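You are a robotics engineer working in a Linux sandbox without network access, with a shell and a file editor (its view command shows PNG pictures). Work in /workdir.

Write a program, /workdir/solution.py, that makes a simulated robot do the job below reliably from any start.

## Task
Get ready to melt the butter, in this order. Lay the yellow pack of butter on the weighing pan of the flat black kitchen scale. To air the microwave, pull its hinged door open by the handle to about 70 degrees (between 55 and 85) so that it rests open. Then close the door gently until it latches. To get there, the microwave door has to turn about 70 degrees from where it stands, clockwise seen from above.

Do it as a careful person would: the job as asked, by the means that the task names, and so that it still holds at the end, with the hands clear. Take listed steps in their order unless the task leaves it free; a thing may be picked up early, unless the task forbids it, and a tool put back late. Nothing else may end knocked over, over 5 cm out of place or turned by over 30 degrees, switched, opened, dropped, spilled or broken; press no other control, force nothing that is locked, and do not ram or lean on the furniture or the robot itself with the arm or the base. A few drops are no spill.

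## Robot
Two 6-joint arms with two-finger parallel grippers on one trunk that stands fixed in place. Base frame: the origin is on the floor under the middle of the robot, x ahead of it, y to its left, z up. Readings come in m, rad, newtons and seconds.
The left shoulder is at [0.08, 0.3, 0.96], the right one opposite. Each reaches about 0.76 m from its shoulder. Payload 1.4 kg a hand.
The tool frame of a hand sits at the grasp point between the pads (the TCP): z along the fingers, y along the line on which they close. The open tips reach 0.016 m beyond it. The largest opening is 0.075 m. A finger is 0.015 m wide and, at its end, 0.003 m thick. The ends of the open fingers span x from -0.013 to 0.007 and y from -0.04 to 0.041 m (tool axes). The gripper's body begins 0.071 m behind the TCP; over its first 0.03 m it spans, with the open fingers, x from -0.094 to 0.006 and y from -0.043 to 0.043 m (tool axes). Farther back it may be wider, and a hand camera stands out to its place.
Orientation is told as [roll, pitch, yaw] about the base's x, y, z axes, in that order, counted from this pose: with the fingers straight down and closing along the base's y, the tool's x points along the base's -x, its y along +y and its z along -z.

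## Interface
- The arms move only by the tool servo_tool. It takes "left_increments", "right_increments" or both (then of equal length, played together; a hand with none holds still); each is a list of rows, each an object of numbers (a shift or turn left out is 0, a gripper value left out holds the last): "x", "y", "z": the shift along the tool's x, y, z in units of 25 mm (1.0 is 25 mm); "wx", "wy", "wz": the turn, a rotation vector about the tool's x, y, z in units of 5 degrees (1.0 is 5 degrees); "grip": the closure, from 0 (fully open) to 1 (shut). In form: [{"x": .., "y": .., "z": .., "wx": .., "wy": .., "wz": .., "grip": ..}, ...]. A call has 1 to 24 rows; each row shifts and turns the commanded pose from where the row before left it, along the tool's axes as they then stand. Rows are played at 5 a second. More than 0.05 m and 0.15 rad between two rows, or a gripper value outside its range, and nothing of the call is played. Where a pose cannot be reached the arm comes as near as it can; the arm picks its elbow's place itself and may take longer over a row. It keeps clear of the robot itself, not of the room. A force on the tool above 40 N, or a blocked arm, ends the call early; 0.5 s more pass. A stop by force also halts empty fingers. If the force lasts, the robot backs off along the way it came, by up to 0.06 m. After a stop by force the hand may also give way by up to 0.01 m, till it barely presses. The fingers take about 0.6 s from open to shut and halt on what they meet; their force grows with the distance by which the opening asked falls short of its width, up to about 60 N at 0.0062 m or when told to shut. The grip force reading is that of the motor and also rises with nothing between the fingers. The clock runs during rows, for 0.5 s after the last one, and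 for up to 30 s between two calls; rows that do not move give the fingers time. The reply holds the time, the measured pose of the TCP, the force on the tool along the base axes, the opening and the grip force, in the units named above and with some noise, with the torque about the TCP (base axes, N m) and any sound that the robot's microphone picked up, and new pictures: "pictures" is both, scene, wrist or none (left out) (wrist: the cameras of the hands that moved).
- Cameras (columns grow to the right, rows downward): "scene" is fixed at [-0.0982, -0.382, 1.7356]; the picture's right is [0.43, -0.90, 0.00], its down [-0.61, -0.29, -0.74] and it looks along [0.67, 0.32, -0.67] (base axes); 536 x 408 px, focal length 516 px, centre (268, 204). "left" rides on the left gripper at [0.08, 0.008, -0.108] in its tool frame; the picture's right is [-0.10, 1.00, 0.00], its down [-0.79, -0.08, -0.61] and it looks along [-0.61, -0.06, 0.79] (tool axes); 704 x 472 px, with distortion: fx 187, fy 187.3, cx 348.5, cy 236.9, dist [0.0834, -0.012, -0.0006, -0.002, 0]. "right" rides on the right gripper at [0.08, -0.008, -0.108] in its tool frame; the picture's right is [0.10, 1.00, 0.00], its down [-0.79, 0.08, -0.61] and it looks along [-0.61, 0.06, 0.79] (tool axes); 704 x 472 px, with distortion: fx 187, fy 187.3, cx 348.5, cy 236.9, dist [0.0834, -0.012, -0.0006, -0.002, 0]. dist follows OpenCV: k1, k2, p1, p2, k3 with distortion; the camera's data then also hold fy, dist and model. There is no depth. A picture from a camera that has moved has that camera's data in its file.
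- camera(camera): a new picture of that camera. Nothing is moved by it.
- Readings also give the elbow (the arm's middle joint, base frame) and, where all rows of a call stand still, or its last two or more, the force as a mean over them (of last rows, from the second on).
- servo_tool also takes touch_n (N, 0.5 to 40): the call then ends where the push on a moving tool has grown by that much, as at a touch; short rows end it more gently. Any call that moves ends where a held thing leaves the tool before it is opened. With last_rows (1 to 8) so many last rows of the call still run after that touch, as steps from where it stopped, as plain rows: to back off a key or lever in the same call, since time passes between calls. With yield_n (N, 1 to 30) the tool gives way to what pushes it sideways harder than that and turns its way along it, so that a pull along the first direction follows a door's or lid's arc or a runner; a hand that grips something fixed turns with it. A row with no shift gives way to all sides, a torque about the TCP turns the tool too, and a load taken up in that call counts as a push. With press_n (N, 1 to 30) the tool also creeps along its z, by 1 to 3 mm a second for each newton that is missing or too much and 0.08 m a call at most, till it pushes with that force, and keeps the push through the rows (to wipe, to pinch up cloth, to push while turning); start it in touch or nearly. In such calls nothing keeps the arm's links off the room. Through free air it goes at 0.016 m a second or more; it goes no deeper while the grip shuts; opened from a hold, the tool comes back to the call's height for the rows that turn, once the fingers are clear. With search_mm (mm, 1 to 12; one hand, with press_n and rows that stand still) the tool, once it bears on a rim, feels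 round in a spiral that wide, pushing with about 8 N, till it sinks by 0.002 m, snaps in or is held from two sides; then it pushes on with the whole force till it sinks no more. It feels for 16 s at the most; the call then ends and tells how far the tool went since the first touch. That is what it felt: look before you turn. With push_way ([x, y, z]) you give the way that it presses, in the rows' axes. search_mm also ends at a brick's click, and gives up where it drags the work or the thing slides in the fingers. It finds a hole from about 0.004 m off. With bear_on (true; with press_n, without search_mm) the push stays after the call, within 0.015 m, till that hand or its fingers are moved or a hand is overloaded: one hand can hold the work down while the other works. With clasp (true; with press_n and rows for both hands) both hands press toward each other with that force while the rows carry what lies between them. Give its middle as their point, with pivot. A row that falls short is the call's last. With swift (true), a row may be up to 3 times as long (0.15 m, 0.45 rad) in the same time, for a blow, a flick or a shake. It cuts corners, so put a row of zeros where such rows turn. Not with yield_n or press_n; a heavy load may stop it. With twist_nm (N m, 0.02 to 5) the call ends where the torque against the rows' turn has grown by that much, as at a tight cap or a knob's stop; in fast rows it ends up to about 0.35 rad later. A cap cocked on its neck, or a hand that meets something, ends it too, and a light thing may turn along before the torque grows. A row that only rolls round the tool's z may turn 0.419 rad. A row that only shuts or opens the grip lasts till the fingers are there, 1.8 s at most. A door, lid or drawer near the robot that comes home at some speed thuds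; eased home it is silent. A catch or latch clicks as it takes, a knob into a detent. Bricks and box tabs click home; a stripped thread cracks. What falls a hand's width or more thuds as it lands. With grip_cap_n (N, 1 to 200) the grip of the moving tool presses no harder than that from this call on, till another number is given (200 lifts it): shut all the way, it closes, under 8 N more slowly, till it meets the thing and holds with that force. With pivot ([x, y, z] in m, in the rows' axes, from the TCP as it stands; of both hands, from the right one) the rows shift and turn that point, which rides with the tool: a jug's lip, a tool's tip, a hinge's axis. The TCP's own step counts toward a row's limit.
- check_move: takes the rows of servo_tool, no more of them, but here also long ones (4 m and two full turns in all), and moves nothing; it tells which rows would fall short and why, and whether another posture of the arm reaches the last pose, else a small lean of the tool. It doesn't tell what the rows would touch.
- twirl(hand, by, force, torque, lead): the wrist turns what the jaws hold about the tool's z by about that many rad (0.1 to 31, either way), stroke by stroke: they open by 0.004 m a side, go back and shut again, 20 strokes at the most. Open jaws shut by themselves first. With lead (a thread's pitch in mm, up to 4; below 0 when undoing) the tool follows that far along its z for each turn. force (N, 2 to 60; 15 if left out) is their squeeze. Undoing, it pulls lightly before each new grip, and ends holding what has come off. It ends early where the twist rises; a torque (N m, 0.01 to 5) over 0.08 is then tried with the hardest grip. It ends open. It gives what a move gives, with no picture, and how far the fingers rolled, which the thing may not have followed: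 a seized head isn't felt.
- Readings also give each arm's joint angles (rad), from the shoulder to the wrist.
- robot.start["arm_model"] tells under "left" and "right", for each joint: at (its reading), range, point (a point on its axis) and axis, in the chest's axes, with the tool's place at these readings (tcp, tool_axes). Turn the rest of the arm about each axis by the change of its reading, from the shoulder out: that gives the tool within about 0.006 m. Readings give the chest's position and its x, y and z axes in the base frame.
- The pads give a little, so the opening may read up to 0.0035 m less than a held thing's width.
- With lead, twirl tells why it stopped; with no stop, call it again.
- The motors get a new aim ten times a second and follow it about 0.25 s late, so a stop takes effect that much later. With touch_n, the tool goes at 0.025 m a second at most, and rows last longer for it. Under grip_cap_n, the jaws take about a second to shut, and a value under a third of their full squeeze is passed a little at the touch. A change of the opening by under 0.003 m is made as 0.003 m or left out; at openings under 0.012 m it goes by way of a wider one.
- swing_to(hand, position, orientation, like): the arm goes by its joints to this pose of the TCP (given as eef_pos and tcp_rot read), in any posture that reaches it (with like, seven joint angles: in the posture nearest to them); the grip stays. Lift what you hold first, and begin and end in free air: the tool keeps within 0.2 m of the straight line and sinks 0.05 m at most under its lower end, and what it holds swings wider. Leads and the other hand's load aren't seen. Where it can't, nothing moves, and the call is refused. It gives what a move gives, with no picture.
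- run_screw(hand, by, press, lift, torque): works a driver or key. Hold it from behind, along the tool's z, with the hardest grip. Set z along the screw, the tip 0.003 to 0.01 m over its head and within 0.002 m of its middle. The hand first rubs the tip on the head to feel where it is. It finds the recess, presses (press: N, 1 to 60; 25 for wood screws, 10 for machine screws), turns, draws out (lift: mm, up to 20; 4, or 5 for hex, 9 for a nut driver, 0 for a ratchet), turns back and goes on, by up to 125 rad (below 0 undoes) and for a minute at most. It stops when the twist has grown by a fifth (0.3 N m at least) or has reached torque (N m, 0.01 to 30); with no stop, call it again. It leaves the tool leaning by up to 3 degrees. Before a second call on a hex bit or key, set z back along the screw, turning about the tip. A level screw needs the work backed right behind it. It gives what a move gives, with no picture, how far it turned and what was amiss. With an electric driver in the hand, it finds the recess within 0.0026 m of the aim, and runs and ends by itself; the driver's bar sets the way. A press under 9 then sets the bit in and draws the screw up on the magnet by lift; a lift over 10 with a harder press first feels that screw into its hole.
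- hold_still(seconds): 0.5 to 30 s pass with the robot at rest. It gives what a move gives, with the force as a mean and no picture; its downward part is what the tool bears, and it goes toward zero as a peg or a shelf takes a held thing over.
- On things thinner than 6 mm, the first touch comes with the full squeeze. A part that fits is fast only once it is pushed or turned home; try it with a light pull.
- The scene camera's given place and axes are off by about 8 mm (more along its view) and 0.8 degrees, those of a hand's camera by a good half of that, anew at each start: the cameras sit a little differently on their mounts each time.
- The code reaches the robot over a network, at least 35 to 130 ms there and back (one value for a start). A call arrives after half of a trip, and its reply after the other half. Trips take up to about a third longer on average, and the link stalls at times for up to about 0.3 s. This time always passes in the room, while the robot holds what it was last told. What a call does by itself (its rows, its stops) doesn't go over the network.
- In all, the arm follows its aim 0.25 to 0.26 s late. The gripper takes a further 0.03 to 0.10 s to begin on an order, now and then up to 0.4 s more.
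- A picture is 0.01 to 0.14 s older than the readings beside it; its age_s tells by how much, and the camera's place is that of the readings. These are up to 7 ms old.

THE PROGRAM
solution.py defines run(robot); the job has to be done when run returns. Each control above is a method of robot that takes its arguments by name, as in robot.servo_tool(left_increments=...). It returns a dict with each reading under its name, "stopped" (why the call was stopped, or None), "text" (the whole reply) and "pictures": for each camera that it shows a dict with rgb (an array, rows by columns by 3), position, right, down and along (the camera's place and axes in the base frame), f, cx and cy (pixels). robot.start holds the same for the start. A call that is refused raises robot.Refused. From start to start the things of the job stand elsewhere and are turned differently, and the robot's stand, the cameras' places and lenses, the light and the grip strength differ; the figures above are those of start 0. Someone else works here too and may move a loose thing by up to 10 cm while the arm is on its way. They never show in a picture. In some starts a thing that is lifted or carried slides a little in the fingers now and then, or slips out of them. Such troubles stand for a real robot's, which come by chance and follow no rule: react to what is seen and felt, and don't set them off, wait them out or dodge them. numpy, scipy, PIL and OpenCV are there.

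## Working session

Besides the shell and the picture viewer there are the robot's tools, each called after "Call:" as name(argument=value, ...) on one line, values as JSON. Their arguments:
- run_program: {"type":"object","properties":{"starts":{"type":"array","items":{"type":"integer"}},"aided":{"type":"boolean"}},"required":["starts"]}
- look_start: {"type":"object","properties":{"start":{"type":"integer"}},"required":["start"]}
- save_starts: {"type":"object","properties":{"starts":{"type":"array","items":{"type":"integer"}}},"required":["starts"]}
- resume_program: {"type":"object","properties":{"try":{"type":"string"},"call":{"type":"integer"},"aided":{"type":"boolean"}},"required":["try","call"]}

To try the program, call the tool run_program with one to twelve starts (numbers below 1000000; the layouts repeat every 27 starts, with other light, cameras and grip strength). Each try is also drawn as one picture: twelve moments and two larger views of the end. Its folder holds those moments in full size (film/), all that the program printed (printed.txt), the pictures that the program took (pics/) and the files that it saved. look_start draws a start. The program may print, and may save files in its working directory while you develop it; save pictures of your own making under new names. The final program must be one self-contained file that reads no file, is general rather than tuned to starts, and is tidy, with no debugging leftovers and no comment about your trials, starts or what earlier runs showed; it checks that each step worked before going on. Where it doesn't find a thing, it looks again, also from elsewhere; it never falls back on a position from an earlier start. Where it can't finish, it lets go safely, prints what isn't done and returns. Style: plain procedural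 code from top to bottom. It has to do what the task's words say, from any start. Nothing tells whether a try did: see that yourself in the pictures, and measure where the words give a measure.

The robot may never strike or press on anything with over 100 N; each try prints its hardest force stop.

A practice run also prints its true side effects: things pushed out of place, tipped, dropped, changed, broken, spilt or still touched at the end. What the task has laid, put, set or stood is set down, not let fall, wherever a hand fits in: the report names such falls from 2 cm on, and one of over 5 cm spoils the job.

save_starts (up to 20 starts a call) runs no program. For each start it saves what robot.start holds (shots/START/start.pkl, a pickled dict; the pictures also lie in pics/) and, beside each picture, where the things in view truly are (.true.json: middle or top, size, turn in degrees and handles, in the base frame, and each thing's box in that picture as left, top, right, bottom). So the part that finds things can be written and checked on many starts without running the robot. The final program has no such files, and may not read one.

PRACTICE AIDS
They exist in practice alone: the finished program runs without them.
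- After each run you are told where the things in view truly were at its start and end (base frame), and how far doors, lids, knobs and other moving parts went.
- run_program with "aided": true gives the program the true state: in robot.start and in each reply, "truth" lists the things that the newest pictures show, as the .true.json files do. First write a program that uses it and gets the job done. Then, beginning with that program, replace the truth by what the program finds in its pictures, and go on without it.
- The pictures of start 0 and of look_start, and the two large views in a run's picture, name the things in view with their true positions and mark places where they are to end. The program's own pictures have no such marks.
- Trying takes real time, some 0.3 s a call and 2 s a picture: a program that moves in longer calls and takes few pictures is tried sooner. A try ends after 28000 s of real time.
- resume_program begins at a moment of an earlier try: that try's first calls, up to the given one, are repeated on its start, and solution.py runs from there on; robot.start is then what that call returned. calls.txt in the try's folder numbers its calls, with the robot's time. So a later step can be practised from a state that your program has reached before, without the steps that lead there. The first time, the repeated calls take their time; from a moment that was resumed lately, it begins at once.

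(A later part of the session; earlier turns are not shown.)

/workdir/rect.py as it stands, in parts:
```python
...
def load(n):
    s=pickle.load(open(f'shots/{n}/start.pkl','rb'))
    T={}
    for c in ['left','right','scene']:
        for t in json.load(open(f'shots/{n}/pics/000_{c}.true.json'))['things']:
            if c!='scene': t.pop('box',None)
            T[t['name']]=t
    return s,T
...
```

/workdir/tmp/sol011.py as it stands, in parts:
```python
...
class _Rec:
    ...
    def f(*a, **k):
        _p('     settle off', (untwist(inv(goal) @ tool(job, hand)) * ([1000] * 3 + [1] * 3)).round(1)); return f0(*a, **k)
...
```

```bash
cd /workdir; for n in 2009 1998 2003; do echo $n; awk '{printf "%s:%.1f ",$1,$2-p; p=$2}' runs/025_start$n/calls.txt | cut -c1-1100; echo; python3 - <<E
import glob,json,numpy as np
print(' '.join('%s%s'%(f.split('/')[-1][:5],tuple(int(v*1000) for v in json.load(open(f))['position'])) for f in sorted(glob.glob('runs/025_start$n/pics/*.json'))[3:] ).replace(', ',','))
E
done
```

```text
2009
1:1.9 2:3.8 3:0.8 4:3.9 5:0.8 6:9.8 7:0.8 8:0.8 9:3.1 10:0.8 11:7.1 12:0.8 13:3.0 14:0.8 15:0.8 16:2.7 17:0.8 18:1.6 19:1.2 20:1.0 21:0.9 22:0.8 23:3.8 24:0.7 25:4.9 26:1.0 27:0.7 28:3.4 29:1.4 30:2.0 31:0.7 32:2.7 33:5.4 34:0.9 35:0.8 36:3.7 37:1.8 38:0.8 39:0.8 40:2.0 41:1.5 42:1.8 43:4.6 44:3.0 45:1.0 46:2.2 47:2.4 48:2.2 49:0.7 50:6.2 51:0.8 52:16.6 53:0.8 54:0.8 55:2.5 56:1.6 57:0.8 58:0.7 59:2.1 60:1.6 61:1.9 62:5.5 63:2.1 64:2.6 65:0.8 66:2.6 67:2.4 68:1.8 69:0.8 70:5.7 71:0.8 72:6.9 73:0.8 74:3.9 75:1.8 76:1.1 77:0.8 78:2.3 79:1.6 80:1.7 81:5.5 82:2.1 83:2.2 84:0.8 85:1.4 86:2.3 87:1.6 88:0.8 89:6.0 90:6.4 91:0.8 92:6.3 93:1.8 94:0.8 95:0.7 96:7.0 97:1.6 98:1.8 99:2.9 100:1.3 101:2.4 102:1.8 103:0.8 104:3.5 105:3.9 106:0.8 107:5.6 108:1.7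 109:1.0 110:0.8 111:8.9 112:1.6 113:2.0 114:3.0 115:2.8 116:0.8 117:2.7 118:2.3 119:2.3 120:0.7 121:5.6 122:0.7 

004_r(242,-308,1095) 006_r(257,-337,1138) 011_r(413,-356,1027) 013_r(414,-357,1025) 017_r(486,-316,1026) 020_r(499,-306,990) 029_r(516,-294,969) 032_r(485,-290,993) 036_r(511,-438,997) 041_r(477,-440,1046) 042_l(318,307,993) 047_r(623,-195,971) 052_r(678,-183,965) 065_r(565,-44,953) 073_l(596,95,923) 077_l(639,64,927) 091_l(643,350,914) 094_l(643,350,914) 096_l(632,357,950) 101_l(676,327,949) 114_l(601,94,936) 118_r(552,-36,960) 123_r(609,-28,963) 132_r(586,-87,951) 136_r(571,-90,964) 140_r(624,-85,963) 152_r(635,-188,952) 155_r(258,-330,1134)
1998
1:1.8 2:3.8 3:0.8 4:3.7 5:0.8 6:12.3 7:0.8 8:0.9 9:2.9 10:0.8 11:2.9 12:1.8 13:1.2 14:1.0 15:1.8 16:1.8 17:2.0 18:0.8 19:7.6 20:0.8 21:0.8 22:3.0 23:0.8 24:0.8 25:3.1 26:1.0 27:0.8 28:1.9 29:1.1 30:1.0 31:1.1 32:0.8 33:0.8 34:0.8 35:4.0 36:0.8 37:0.8 38:6.5 39:1.0 40:0.8 41:3.7 42:0.8 43:0.8 44:2.2 45:2.0 46:0.8 47:2.7 48:9.3 49:1.0 50:0.8 51:3.8 52:2.0 53:0.8 54:2.0 55:1.6 56:2.0 57:4.6 58:3.0 59:0.9 60:1.4 61:2.5 62:1.5 63:0.8 64:4.8 65:1.8 66:18.1 67:0.8 68:0.8 69:2.5 70:1.8 71:0.8 72:0.8 73:1.9 74:1.6 75:0.8 76:2.0 77:5.4 78:1.8 79:3.0 80:1.0 81:1.1 82:1.9 83:2.4 84:1.4 85:0.8 86:5.9 87:0.8 88:7.1 89:0.8 90:4.0 91:1.8 92:0.8 93:0.8 94:2.3 95:1.6 96:2.4 97:5.4 98:1.4 99:2.6 100:0.8 101:1.8 102:2.4 103:2.0 104:0.8 105:5.5 106:1.0 107:8.8 108:0.8 109:0.8 110:3.9 111:1.8 112:0.9 113:0.8 114:2.2 115:1.6 116:0.8 117:2.0 118:4.6 119:2.6 120:0.8 121:1.4 122:2.4 123:1.4 124:0.8 125:4.4 126:0.8 

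004_r(244,-307,1095) 006_r(256,-332,1140) 011_r(465,-283,1006) 013_r(490,-272,973) 024_r(480,-279,1023) 028_r(462,-292,1015) 032_r(482,-279,979) 044_r(502,-266,960) 048_r(439,-313,994) 052_r(425,-516,996) 060_r(397,-539,1035) 061_l(225,309,992) 065_r(488,-126,987) 069_r(540,-150,986) 082_r(437,13,979) 089_l(426,23,946) 093_l(478,2,949) 109_l(477,265,938) 111_l(476,265,938) 114_l(459,265,950) 118_l(505,235,947) 131_l(438,21,938) 137_r(429,33,987) 142_r(476,5,987) 154_r(515,-124,979) 156_r(255,-327,1143)
2003
1:1.8 2:3.9 3:0.8 4:3.9 5:0.9 6:11.4 7:0.9 8:3.1 9:0.9 10:0.8 11:2.7 12:0.9 13:1.8 14:1.8 15:1.2 16:1.0 17:0.9 18:0.8 19:6.3 20:1.6 21:2.1 22:0.8 23:9.6 24:1.1 25:0.8 26:3.1 27:0.8 28:2.8 29:2.1 30:1.2 31:1.1 32:1.0 33:0.8 34:3.6 35:0.9 36:4.9 37:1.1 38:0.8 39:3.9 40:1.0 41:1.5 42:2.2 43:0.9 44:2.4 45:7.5 46:1.1 47:0.8 48:3.6 49:1.9 50:0.8 51:2.1 52:1.7 53:2.0 54:4.7 55:3.0 56:1.1 57:1.4 58:2.5 59:2.2 60:0.9 61:4.6 62:1.9 63:17.4 64:0.8 65:2.8 66:2.0 67:0.9 68:0.8 69:2.3 70:1.6 71:1.9 72:5.5 73:1.8 74:3.1 75:1.0 76:1.0 77:1.5 78:2.4 79:1.5 80:0.8 81:6.1 82:0.9 83:7.6 84:1.1 85:0.8 86:4.0 87:1.8 88:0.9 89:0.8 90:2.2 91:1.7 92:2.0 93:5.5 94:1.5 95:2.6 96:0.9 97:1.8 98:2.5 99:1.4 100:0.9 101:5.8 102:0.8 103:7.5 104:0.8 105:3.4 106:1.9 107:0.8 108:0.9 109:2.1 110:1.7 111:2.4 112:4.7 113:2.6 114:0.9 115:2.3 116:2.4 117:2.3 118:0.8 119:4.4 120:0.9 

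004_r(243,-306,1095) 006_r(257,-338,1143) 010_r(370,-132,1029) 013_r(385,-144,991) 023_r(401,-158,968) 029_r(381,-214,1083) 033_r(380,-191,1044) 035_r(397,-201,1009) 043_r(413,-215,980) 046_r(409,-240,1008) 050_r(389,-424,1014) 056_r(364,-412,1055) 058_l(225,309,992) 062_r(486,-131,984) 066_r(531,-155,988) 079_r(428,9,976) 085_l(419,28,946) 089_l(472,0,949) 104_l(466,262,942) 106_l(466,262,942) 110_l(467,264,938) 114_l(513,236,938) 127_l(451,27,935) 132_r(410,14,987) 137_r(461,-7,987) 148_r(500,-138,979) 150_r(250,-337,1149)
```

View /workdir/runs/025_start2009/film.png

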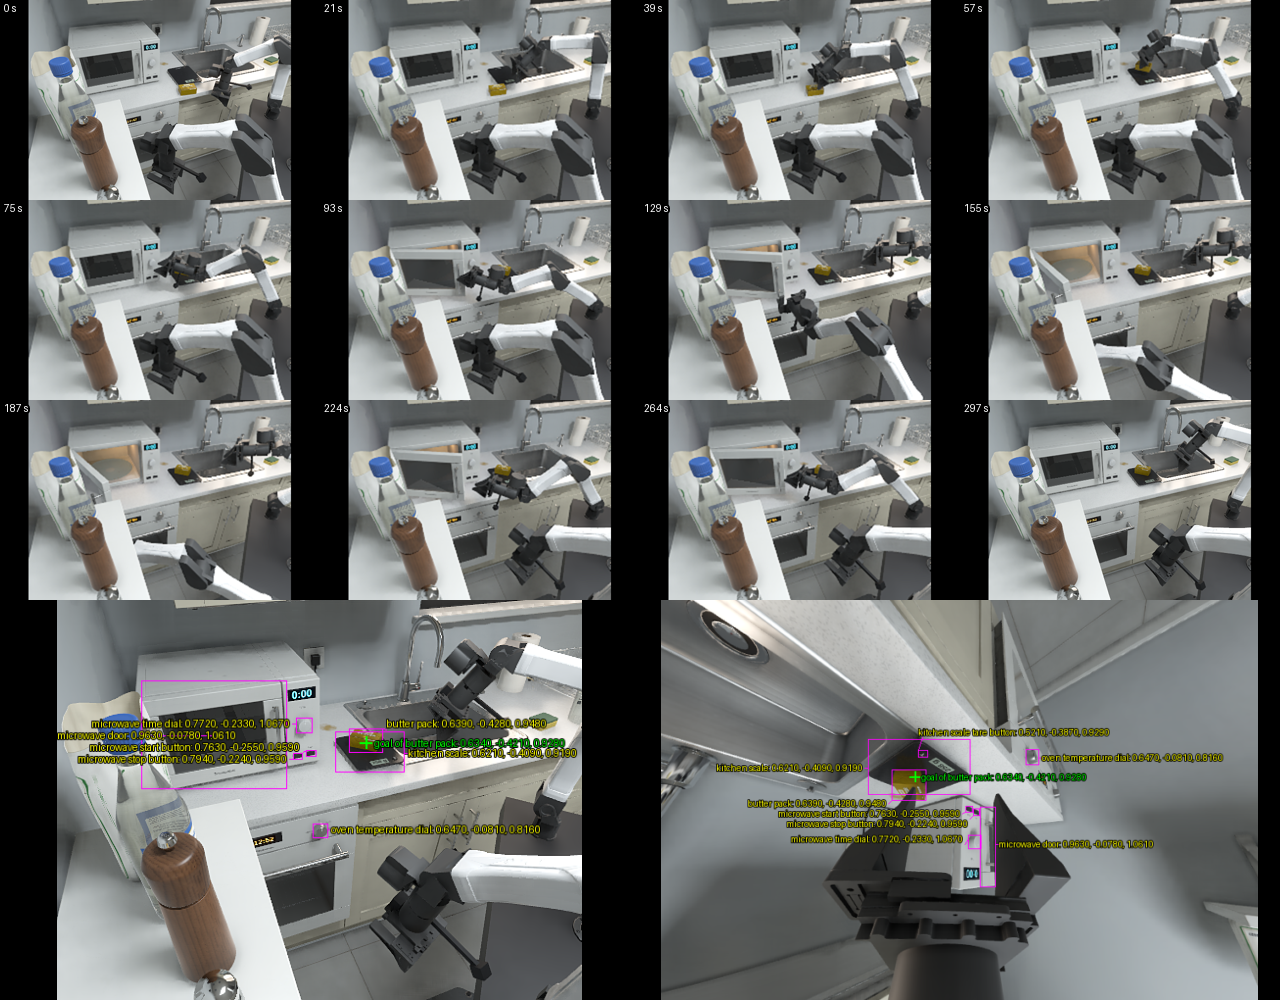

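```bash
cd /workdir; cat > solution.py <<'E'
def run(robot):
    print("\n".join(l for l in robot.start["text"].split("\n") if not l.startswith(("left", "chest"))))
E
```

```text
(no output)
```

Call:
resume_program(try="runs/025_start2009", call=99)

```text
start 2009: the program ran to its end; ended at 240 s after 0 calls; force stops 1, the hardest at 40 N; side effects: microwave door is still touched; picture: runs/026_start2009/film.png
truly, at the start (base frame, m): butter pack middle [0.544, -0.25, 0.93], turned -143.0 degrees; kitchen scale pan top [0.634, -0.421, 0.928], turned -135.0 degrees; microwave door middle [0.963, -0.078, 1.061], turned to 0.0 degrees (shut 0.0, open 100.0); kitchen scale middle [0.621, -0.409, 0.919], turned -135.0 degrees; oven temperature dial middle [0.647, -0.081, 0.816], turned to -0.0 degrees (shut 0.0, open 260.0)
truly, at the end (base frame, m): butter pack middle [0.639, -0.428, 0.948], turned -178.0 degrees; microwave door middle [0.926, -0.034, 1.061], turned to 17.8 degrees (shut 0.0, open 100.0); microwave time dial middle [0.772, -0.233, 1.067], turned to -0.0 degrees (shut 0.0, open 330.0); oven temperature dial middle [0.647, -0.081, 0.816], turned to -0.0 degrees (shut 0.0, open 260.0); microwave turntable middle [1.085, -0.211, 0.958], turned to 0.0 degrees (shut 0.0, open 90.0); kitchen scale middle [0.621, -0.409, 0.919], turned -135.0 degrees
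truly, parts that move: microwave door turns from 0 (shut) to 100 (open) degrees: 0 at the start, 0 to 69.8 on the way, 17.8 at the end; oven temperature dial turns from 0 (shut) to 260 (open) degrees: -0 at the start, -0 to -0 on the way, -0 at the end; microwave time dial turns from 0 (shut) to 330 (open) degrees: -0 at the start, -0 to -0 on the way, -0 at the end; microwave start button slides from 0 (shut) to 2 (open) mm: -0 at the start, -0 to -0 on the way, -0 at the end; microwave stop button slides from 0 (shut) to 2 (open) mm: -0 at the start, -0 to -0 on the way, -0 at the end; tap spout turns from 0 (shut) to 60 (open) degrees: 0 at the start, 0 to 0 on the way, 0 at the end; microwave turntable turns from 0 (shut) to 90 (open) degrees: 0 at the start, 0 to 0 on the way, 0 at the end; oven mode dial turns from 0 (shut) to 270 (open) degrees: 0 at the start, 0 to 0 on the way, 0 at the end
time: 240.1
right_eef_pos: [0.7582, -0.0596, 1.0629]
right_tcp_rot: [3.107, -1.34, -2.98]
right_force: [-3.6, -2.7, 0.2]
right_moment: [-0.01, -0.29, -0.11]
right_width: 0.0118
right_grip_force: 50.7
right_joint angles: [0.393, 1.058, 0.0, 0.909, -0.634, 1.831, -0.054]
right_elbow: [0.2911, -0.2041, 1.09]
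right joints allow a turn about the tool's z of: [2.094, -1.92]
stops so far: 1, the hardest at 40 N
stopped in row 12 (right hand): the force on the tool passed its limit at 40 N (the readings are from after the stop); the commanded pose is now the measured one
```

Call:
resume_program(try="runs/025_start2009", call=115)

```text
start 2009: the program ran to its end; ended at 282 s after 0 calls; force stops 2, the hardest at 40 N; side effects: microwave door is still touched; picture: runs/027_start2009/film.png
truly, at the start (base frame, m): butter pack middle [0.544, -0.25, 0.93], turned -143.0 degrees; kitchen scale pan top [0.634, -0.421, 0.928], turned -135.0 degrees; microwave door middle [0.963, -0.078, 1.061], turned to 0.0 degrees (shut 0.0, open 100.0); kitchen scale middle [0.621, -0.409, 0.919], turned -135.0 degrees; oven temperature dial middle [0.647, -0.081, 0.816], turned to -0.0 degrees (shut 0.0, open 260.0)
truly, at the end (base frame, m): butter pack middle [0.639, -0.428, 0.948], turned -178.0 degrees; kitchen scale pan top [0.634, -0.421, 0.928], turned -135.0 degrees; microwave door middle [0.963, -0.078, 1.061], turned to -0.0 degrees (shut 0.0, open 100.0); microwave time dial middle [0.772, -0.233, 1.067], turned to -0.0 degrees (shut 0.0, open 330.0); microwave stop button middle [0.794, -0.224, 0.959], slid to -0.0 (shut 0.0, open 0.002); microwave start button middle [0.763, -0.255, 0.959], slid to -0.0 (shut 0.0, open 0.002); microwave turntable middle [1.085, -0.211, 0.958], turned to 0.0 degrees (shut 0.0, open 90.0); oven temperature dial middle [0.647, -0.081, 0.816], turned to -0.0 degrees (shut 0.0, open 260.0); kitchen scale middle [0.621, -0.409, 0.919], turned -135.0 degrees; kitchen scale tare button middle [0.521, -0.387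, 0.929], slid to -0.0 (shut 0.0, open 0.002)
truly, parts that move: microwave door turns from 0 (shut) to 100 (open) degrees: 0 at the start, 0 to 17.8 on the way, -0 at the end; oven temperature dial turns from 0 (shut) to 260 (open) degrees: -0 at the start, -0 to -0 on the way, -0 at the end; microwave time dial turns from 0 (shut) to 330 (open) degrees: -0 at the start, -0 to -0 on the way, -0 at the end; microwave turntable turns from 0 (shut) to 90 (open) degrees: 0 at the start, 0 to 0 on the way, 0 at the end; kitchen scale tare button slides from 0 (shut) to 2 (open) mm: -0 at the start, -0 to -0 on the way, -0 at the end; microwave stop button slides from 0 (shut) to 2 (open) mm: -0 at the start, -0 to -0 on the way, -0 at the end; microwave start button slides from 0 (shut) to 2 (open) mm: -0 at the start, -0 to -0 on the way, -0 at the end
time: 282.0
right_eef_pos: [0.8109, -0.1561, 1.0634]
right_tcp_rot: [3.122, -1.382, -2.997]
right_force: [-7.9, -2.2, 0.5]
right_moment: [0.03, -0.19, 0.15]
right_width: 0.0118
right_grip_force: 41.4
right_joint angles: [0.208, 1.23, 0.0, 0.527, -0.375, 1.651, -0.012]
right_elbow: [0.3231, -0.2451, 1.048]
right joints allow a turn about the tool's z of: [1.92, -1.396]
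heard: click
stops so far: 2, the hardest at 40 N
stopped in row 10 (right hand): the force on the tool passed its limit at 40 N (the readings are from after the stop); the commanded pose is now the measured one
```

Call:
resume_program(try="runs/025_start2003", call=19)

```text
start 2003: the program ran to its end; ended at 46 s after 0 calls; force stops 0; side effects: butter pack was let fall 3 cm into its place; picture: runs/028_start2003/film.png
truly, at the start (base frame, m): butter pack middle [0.514, -0.226, 0.93], turned 144.0 degrees; kitchen scale pan top [0.506, -0.479, 0.928], turned -135.0 degrees; microwave door middle [0.822, -0.148, 1.061], turned to 0.0 degrees (shut 0.0, open 100.0); kitchen scale tare button middle [0.393, -0.444, 0.929], slid to -0.0 (shut 0.0, open 0.002); oven temperature dial middle [0.505, -0.152, 0.816], turned to -0.0 degrees (shut 0.0, open 260.0); kitchen scale middle [0.493, -0.466, 0.919], turned -135.0 degrees; microwave start button middle [0.622, -0.325, 0.959], slid to -0.0 (shut 0.0, open 0.002); microwave stop button middle [0.653, -0.294, 0.959], slid to -0.0 (shut 0.0, open 0.002); microwave time dial middle [0.631, -0.303, 1.067], turned to -0.0 degrees (shut 0.0, open 330.0); salt shaker middle [0.291, 0.496, 1.254], turned -45.0 degrees; pepper mill middle [0.351, 0.45, 1.3], turned -45.0 degrees; white vinegar bottle middle [0.425, 0.404, 1.326], turned -45.0 degrees
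truly, at the end (base frame, m): butter pack middle [0.526, -0.278, 0.93], turned 146.0 degrees; kitchen scale pan top [0.506, -0.479, 0.928], turned -135.0 degrees; microwave door middle [0.822, -0.148, 1.061], turned to 0.0 degrees (shut 0.0, open 100.0); microwave start button middle [0.622, -0.325, 0.959], slid to -0.0 (shut 0.0, open 0.002); microwave time dial middle [0.631, -0.303, 1.067], turned to -0.0 degrees (shut 0.0, open 330.0); microwave stop button middle [0.653, -0.294, 0.959], slid to -0.0 (shut 0.0, open 0.002); kitchen scale middle [0.493, -0.466, 0.919], turned -135.0 degrees; kitchen scale tare button middle [0.393, -0.444, 0.929], slid to -0.0 (shut 0.0, open 0.002); oven temperature dial middle [0.505, -0.152, 0.816], turned to -0.0 degrees (shut 0.0, open 260.0); microwave turntable middle [0.943, -0.282, 0.958], turned to 0.0 degrees (shut 0.0, open 90.0); salt shaker middle [0.291, 0.496, 1.254], turned -45.0 degrees; pepper mill middle [0.351, 0.45, 1.3], turned -45.0 degrees; white vinegar bottle middle [0.425, 0.404, 1.326], turned -45.0 degrees
truly, parts that move: microwave door turns from 0 (shut) to 100 (open) degrees: 0 at the start, 0 to 0 on the way, 0 at the end; kitchen scale tare button slides from 0 (shut) to 2 (open) mm: -0 at the start, -0 to -0 on the way, -0 at the end; oven temperature dial turns from 0 (shut) to 260 (open) degrees: -0 at the start, -0 to -0 on the way, -0 at the end; microwave start button slides from 0 (shut) to 2 (open) mm: -0 at the start, -0 to -0 on the way, -0 at the end; microwave stop button slides from 0 (shut) to 2 (open) mm: -0 at the start, -0 to -0 on the way, -0 at the end; microwave time dial turns from 0 (shut) to 330 (open) degrees: -0 at the start, -0 to -0 on the way, -0 at the end; oven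 mode dial turns from 0 (shut) to 270 (open) degrees: 0 at the start, 0 to 0 on the way, 0 at the end; microwave turntable turns from 0 (shut) to 90 (open) degrees: 0 at the start, 0 to 0 on the way, 0 at the end
time: 45.8
right_eef_pos: [0.536, -0.2997, 1.0049]
right_tcp_rot: [0.002, -0.832, -0.548]
right_force: [4.2, 2.0, 0.7]
right_moment: [0.02, -0.03, -0.08]
right_width: 0.0138
right_grip_force: 0.0
right_joint angles: [0.124, 0.302, 0.0, 1.536, 0.592, 2.047, 0.49]
right_elbow: [0.158, -0.2881, 1.212]
right joints allow a turn about the tool's z of: [1.571, -2.618]
stopped in row 9 (right hand): the held thing left the tool; the commanded pose is now the measured one
```

Call:
resume_program(try="runs/025_start1998", call=15)

```text
start 1998: the program ran to its end; ended at 37 s after 0 calls; force stops 0; side effects: none; picture: runs/029_start1998/film.png
truly, at the start (base frame, m): butter pack middle [0.636, -0.18, 0.93], turned -143.0 degrees; kitchen scale pan top [0.553, -0.431, 0.928], turned -135.0 degrees; microwave door middle [0.822, -0.148, 1.061], turned to 0.0 degrees (shut 0.0, open 100.0); kitchen scale tare button middle [0.441, -0.397, 0.929], slid to -0.0 (shut 0.0, open 0.002); oven temperature dial middle [0.505, -0.152, 0.816], turned to -0.0 degrees (shut 0.0, open 260.0); kitchen scale middle [0.54, -0.419, 0.919], turned -135.0 degrees; microwave start button middle [0.622, -0.325, 0.959], slid to -0.0 (shut 0.0, open 0.002); microwave stop button middle [0.653, -0.294, 0.959], slid to -0.0 (shut 0.0, open 0.002); microwave time dial middle [0.631, -0.303, 1.067], turned to -0.0 degrees (shut 0.0, open 330.0); salt shaker middle [0.291, 0.496, 1.254], turned -45.0 degrees; pepper mill middle [0.351, 0.45, 1.3], turned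 -45.0 degrees; white vinegar bottle middle [0.425, 0.404, 1.326], turned -45.0 degrees
truly, at the end (base frame, m): butter pack middle [0.632, -0.182, 0.93], turned -149.0 degrees; kitchen scale pan top [0.553, -0.431, 0.928], turned -135.0 degrees; microwave door middle [0.822, -0.148, 1.061], turned to 0.0 degrees (shut 0.0, open 100.0); microwave stop button middle [0.653, -0.294, 0.959], slid to -0.0 (shut 0.0, open 0.002); microwave start button middle [0.622, -0.325, 0.959], slid to -0.0 (shut 0.0, open 0.002); microwave time dial middle [0.631, -0.303, 1.067], turned to -0.0 degrees (shut 0.0, open 330.0); oven temperature dial middle [0.505, -0.152, 0.816], turned to -0.0 degrees (shut 0.0, open 260.0); kitchen scale middle [0.54, -0.419, 0.919], turned -135.0 degrees; kitchen scale tare button middle [0.441, -0.397, 0.929], slid to -0.0 (shut 0.0, open 0.002); oven mode dial middle [0.746, 0.089, 0.816], turned to 0.0 degrees (shut 0.0, open 270.0); salt shaker middle [0.291, 0.496, 1.254], turned -45.0 degrees; pepper mill middle [0.351, 0.45, 1.3], turned -45.0 degrees; white vinegar bottle middle [0.425, 0.404, 1.326], turned -45.0 degrees
truly, parts that move: microwave door turns from 0 (shut) to 100 (open) degrees: 0 at the start, 0 to 0 on the way, 0 at the end; kitchen scale tare button slides from 0 (shut) to 2 (open) mm: -0 at the start, -0 to -0 on the way, -0 at the end; oven temperature dial turns from 0 (shut) to 260 (open) degrees: -0 at the start, -0 to -0 on the way, -0 at the end; microwave start button slides from 0 (shut) to 2 (open) mm: -0 at the start, -0 to -0 on the way, -0 at the end; microwave stop button slides from 0 (shut) to 2 (open) mm: -0 at the start, -0 to -0 on the way, -0 at the end; microwave time dial turns from 0 (shut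) to 330 (open) degrees: -0 at the start, -0 to -0 on the way, -0 at the end; oven mode dial turns from 0 (shut) to 270 (open) degrees: 0 at the start, 0 to 0 on the way, 0 at the end; oven door turns from 0 (shut) to 88 (open) degrees: -0 at the start, -0 to -0 on the way, -0 at the end
time: 37.3
right_eef_pos: [0.6343, -0.1856, 0.9791]
right_tcp_rot: [0.081, -1.039, 0.436]
right_force: [3.1, 0.4, 0.1]
right_moment: [0.0, 0.04, 0.0]
right_width: 0.034
right_grip_force: 0.1
right_joint angles: [0.108, 0.571, 0.0, 1.405, 0.168, 1.21, -0.176]
right_elbow: [0.2222, -0.2819, 1.1821]
right joints allow a turn about the tool's z of: [2.269, -1.92]
stopped in row 2 (right hand): the held thing left the tool; the commanded pose is now the measured one
```

```bash
cd /workdir; cp final_solution.py solution.py; md5sum solution.py
```

```text
dd46ec69aeb36c2f7a597535f85ea53a  solution.py
```

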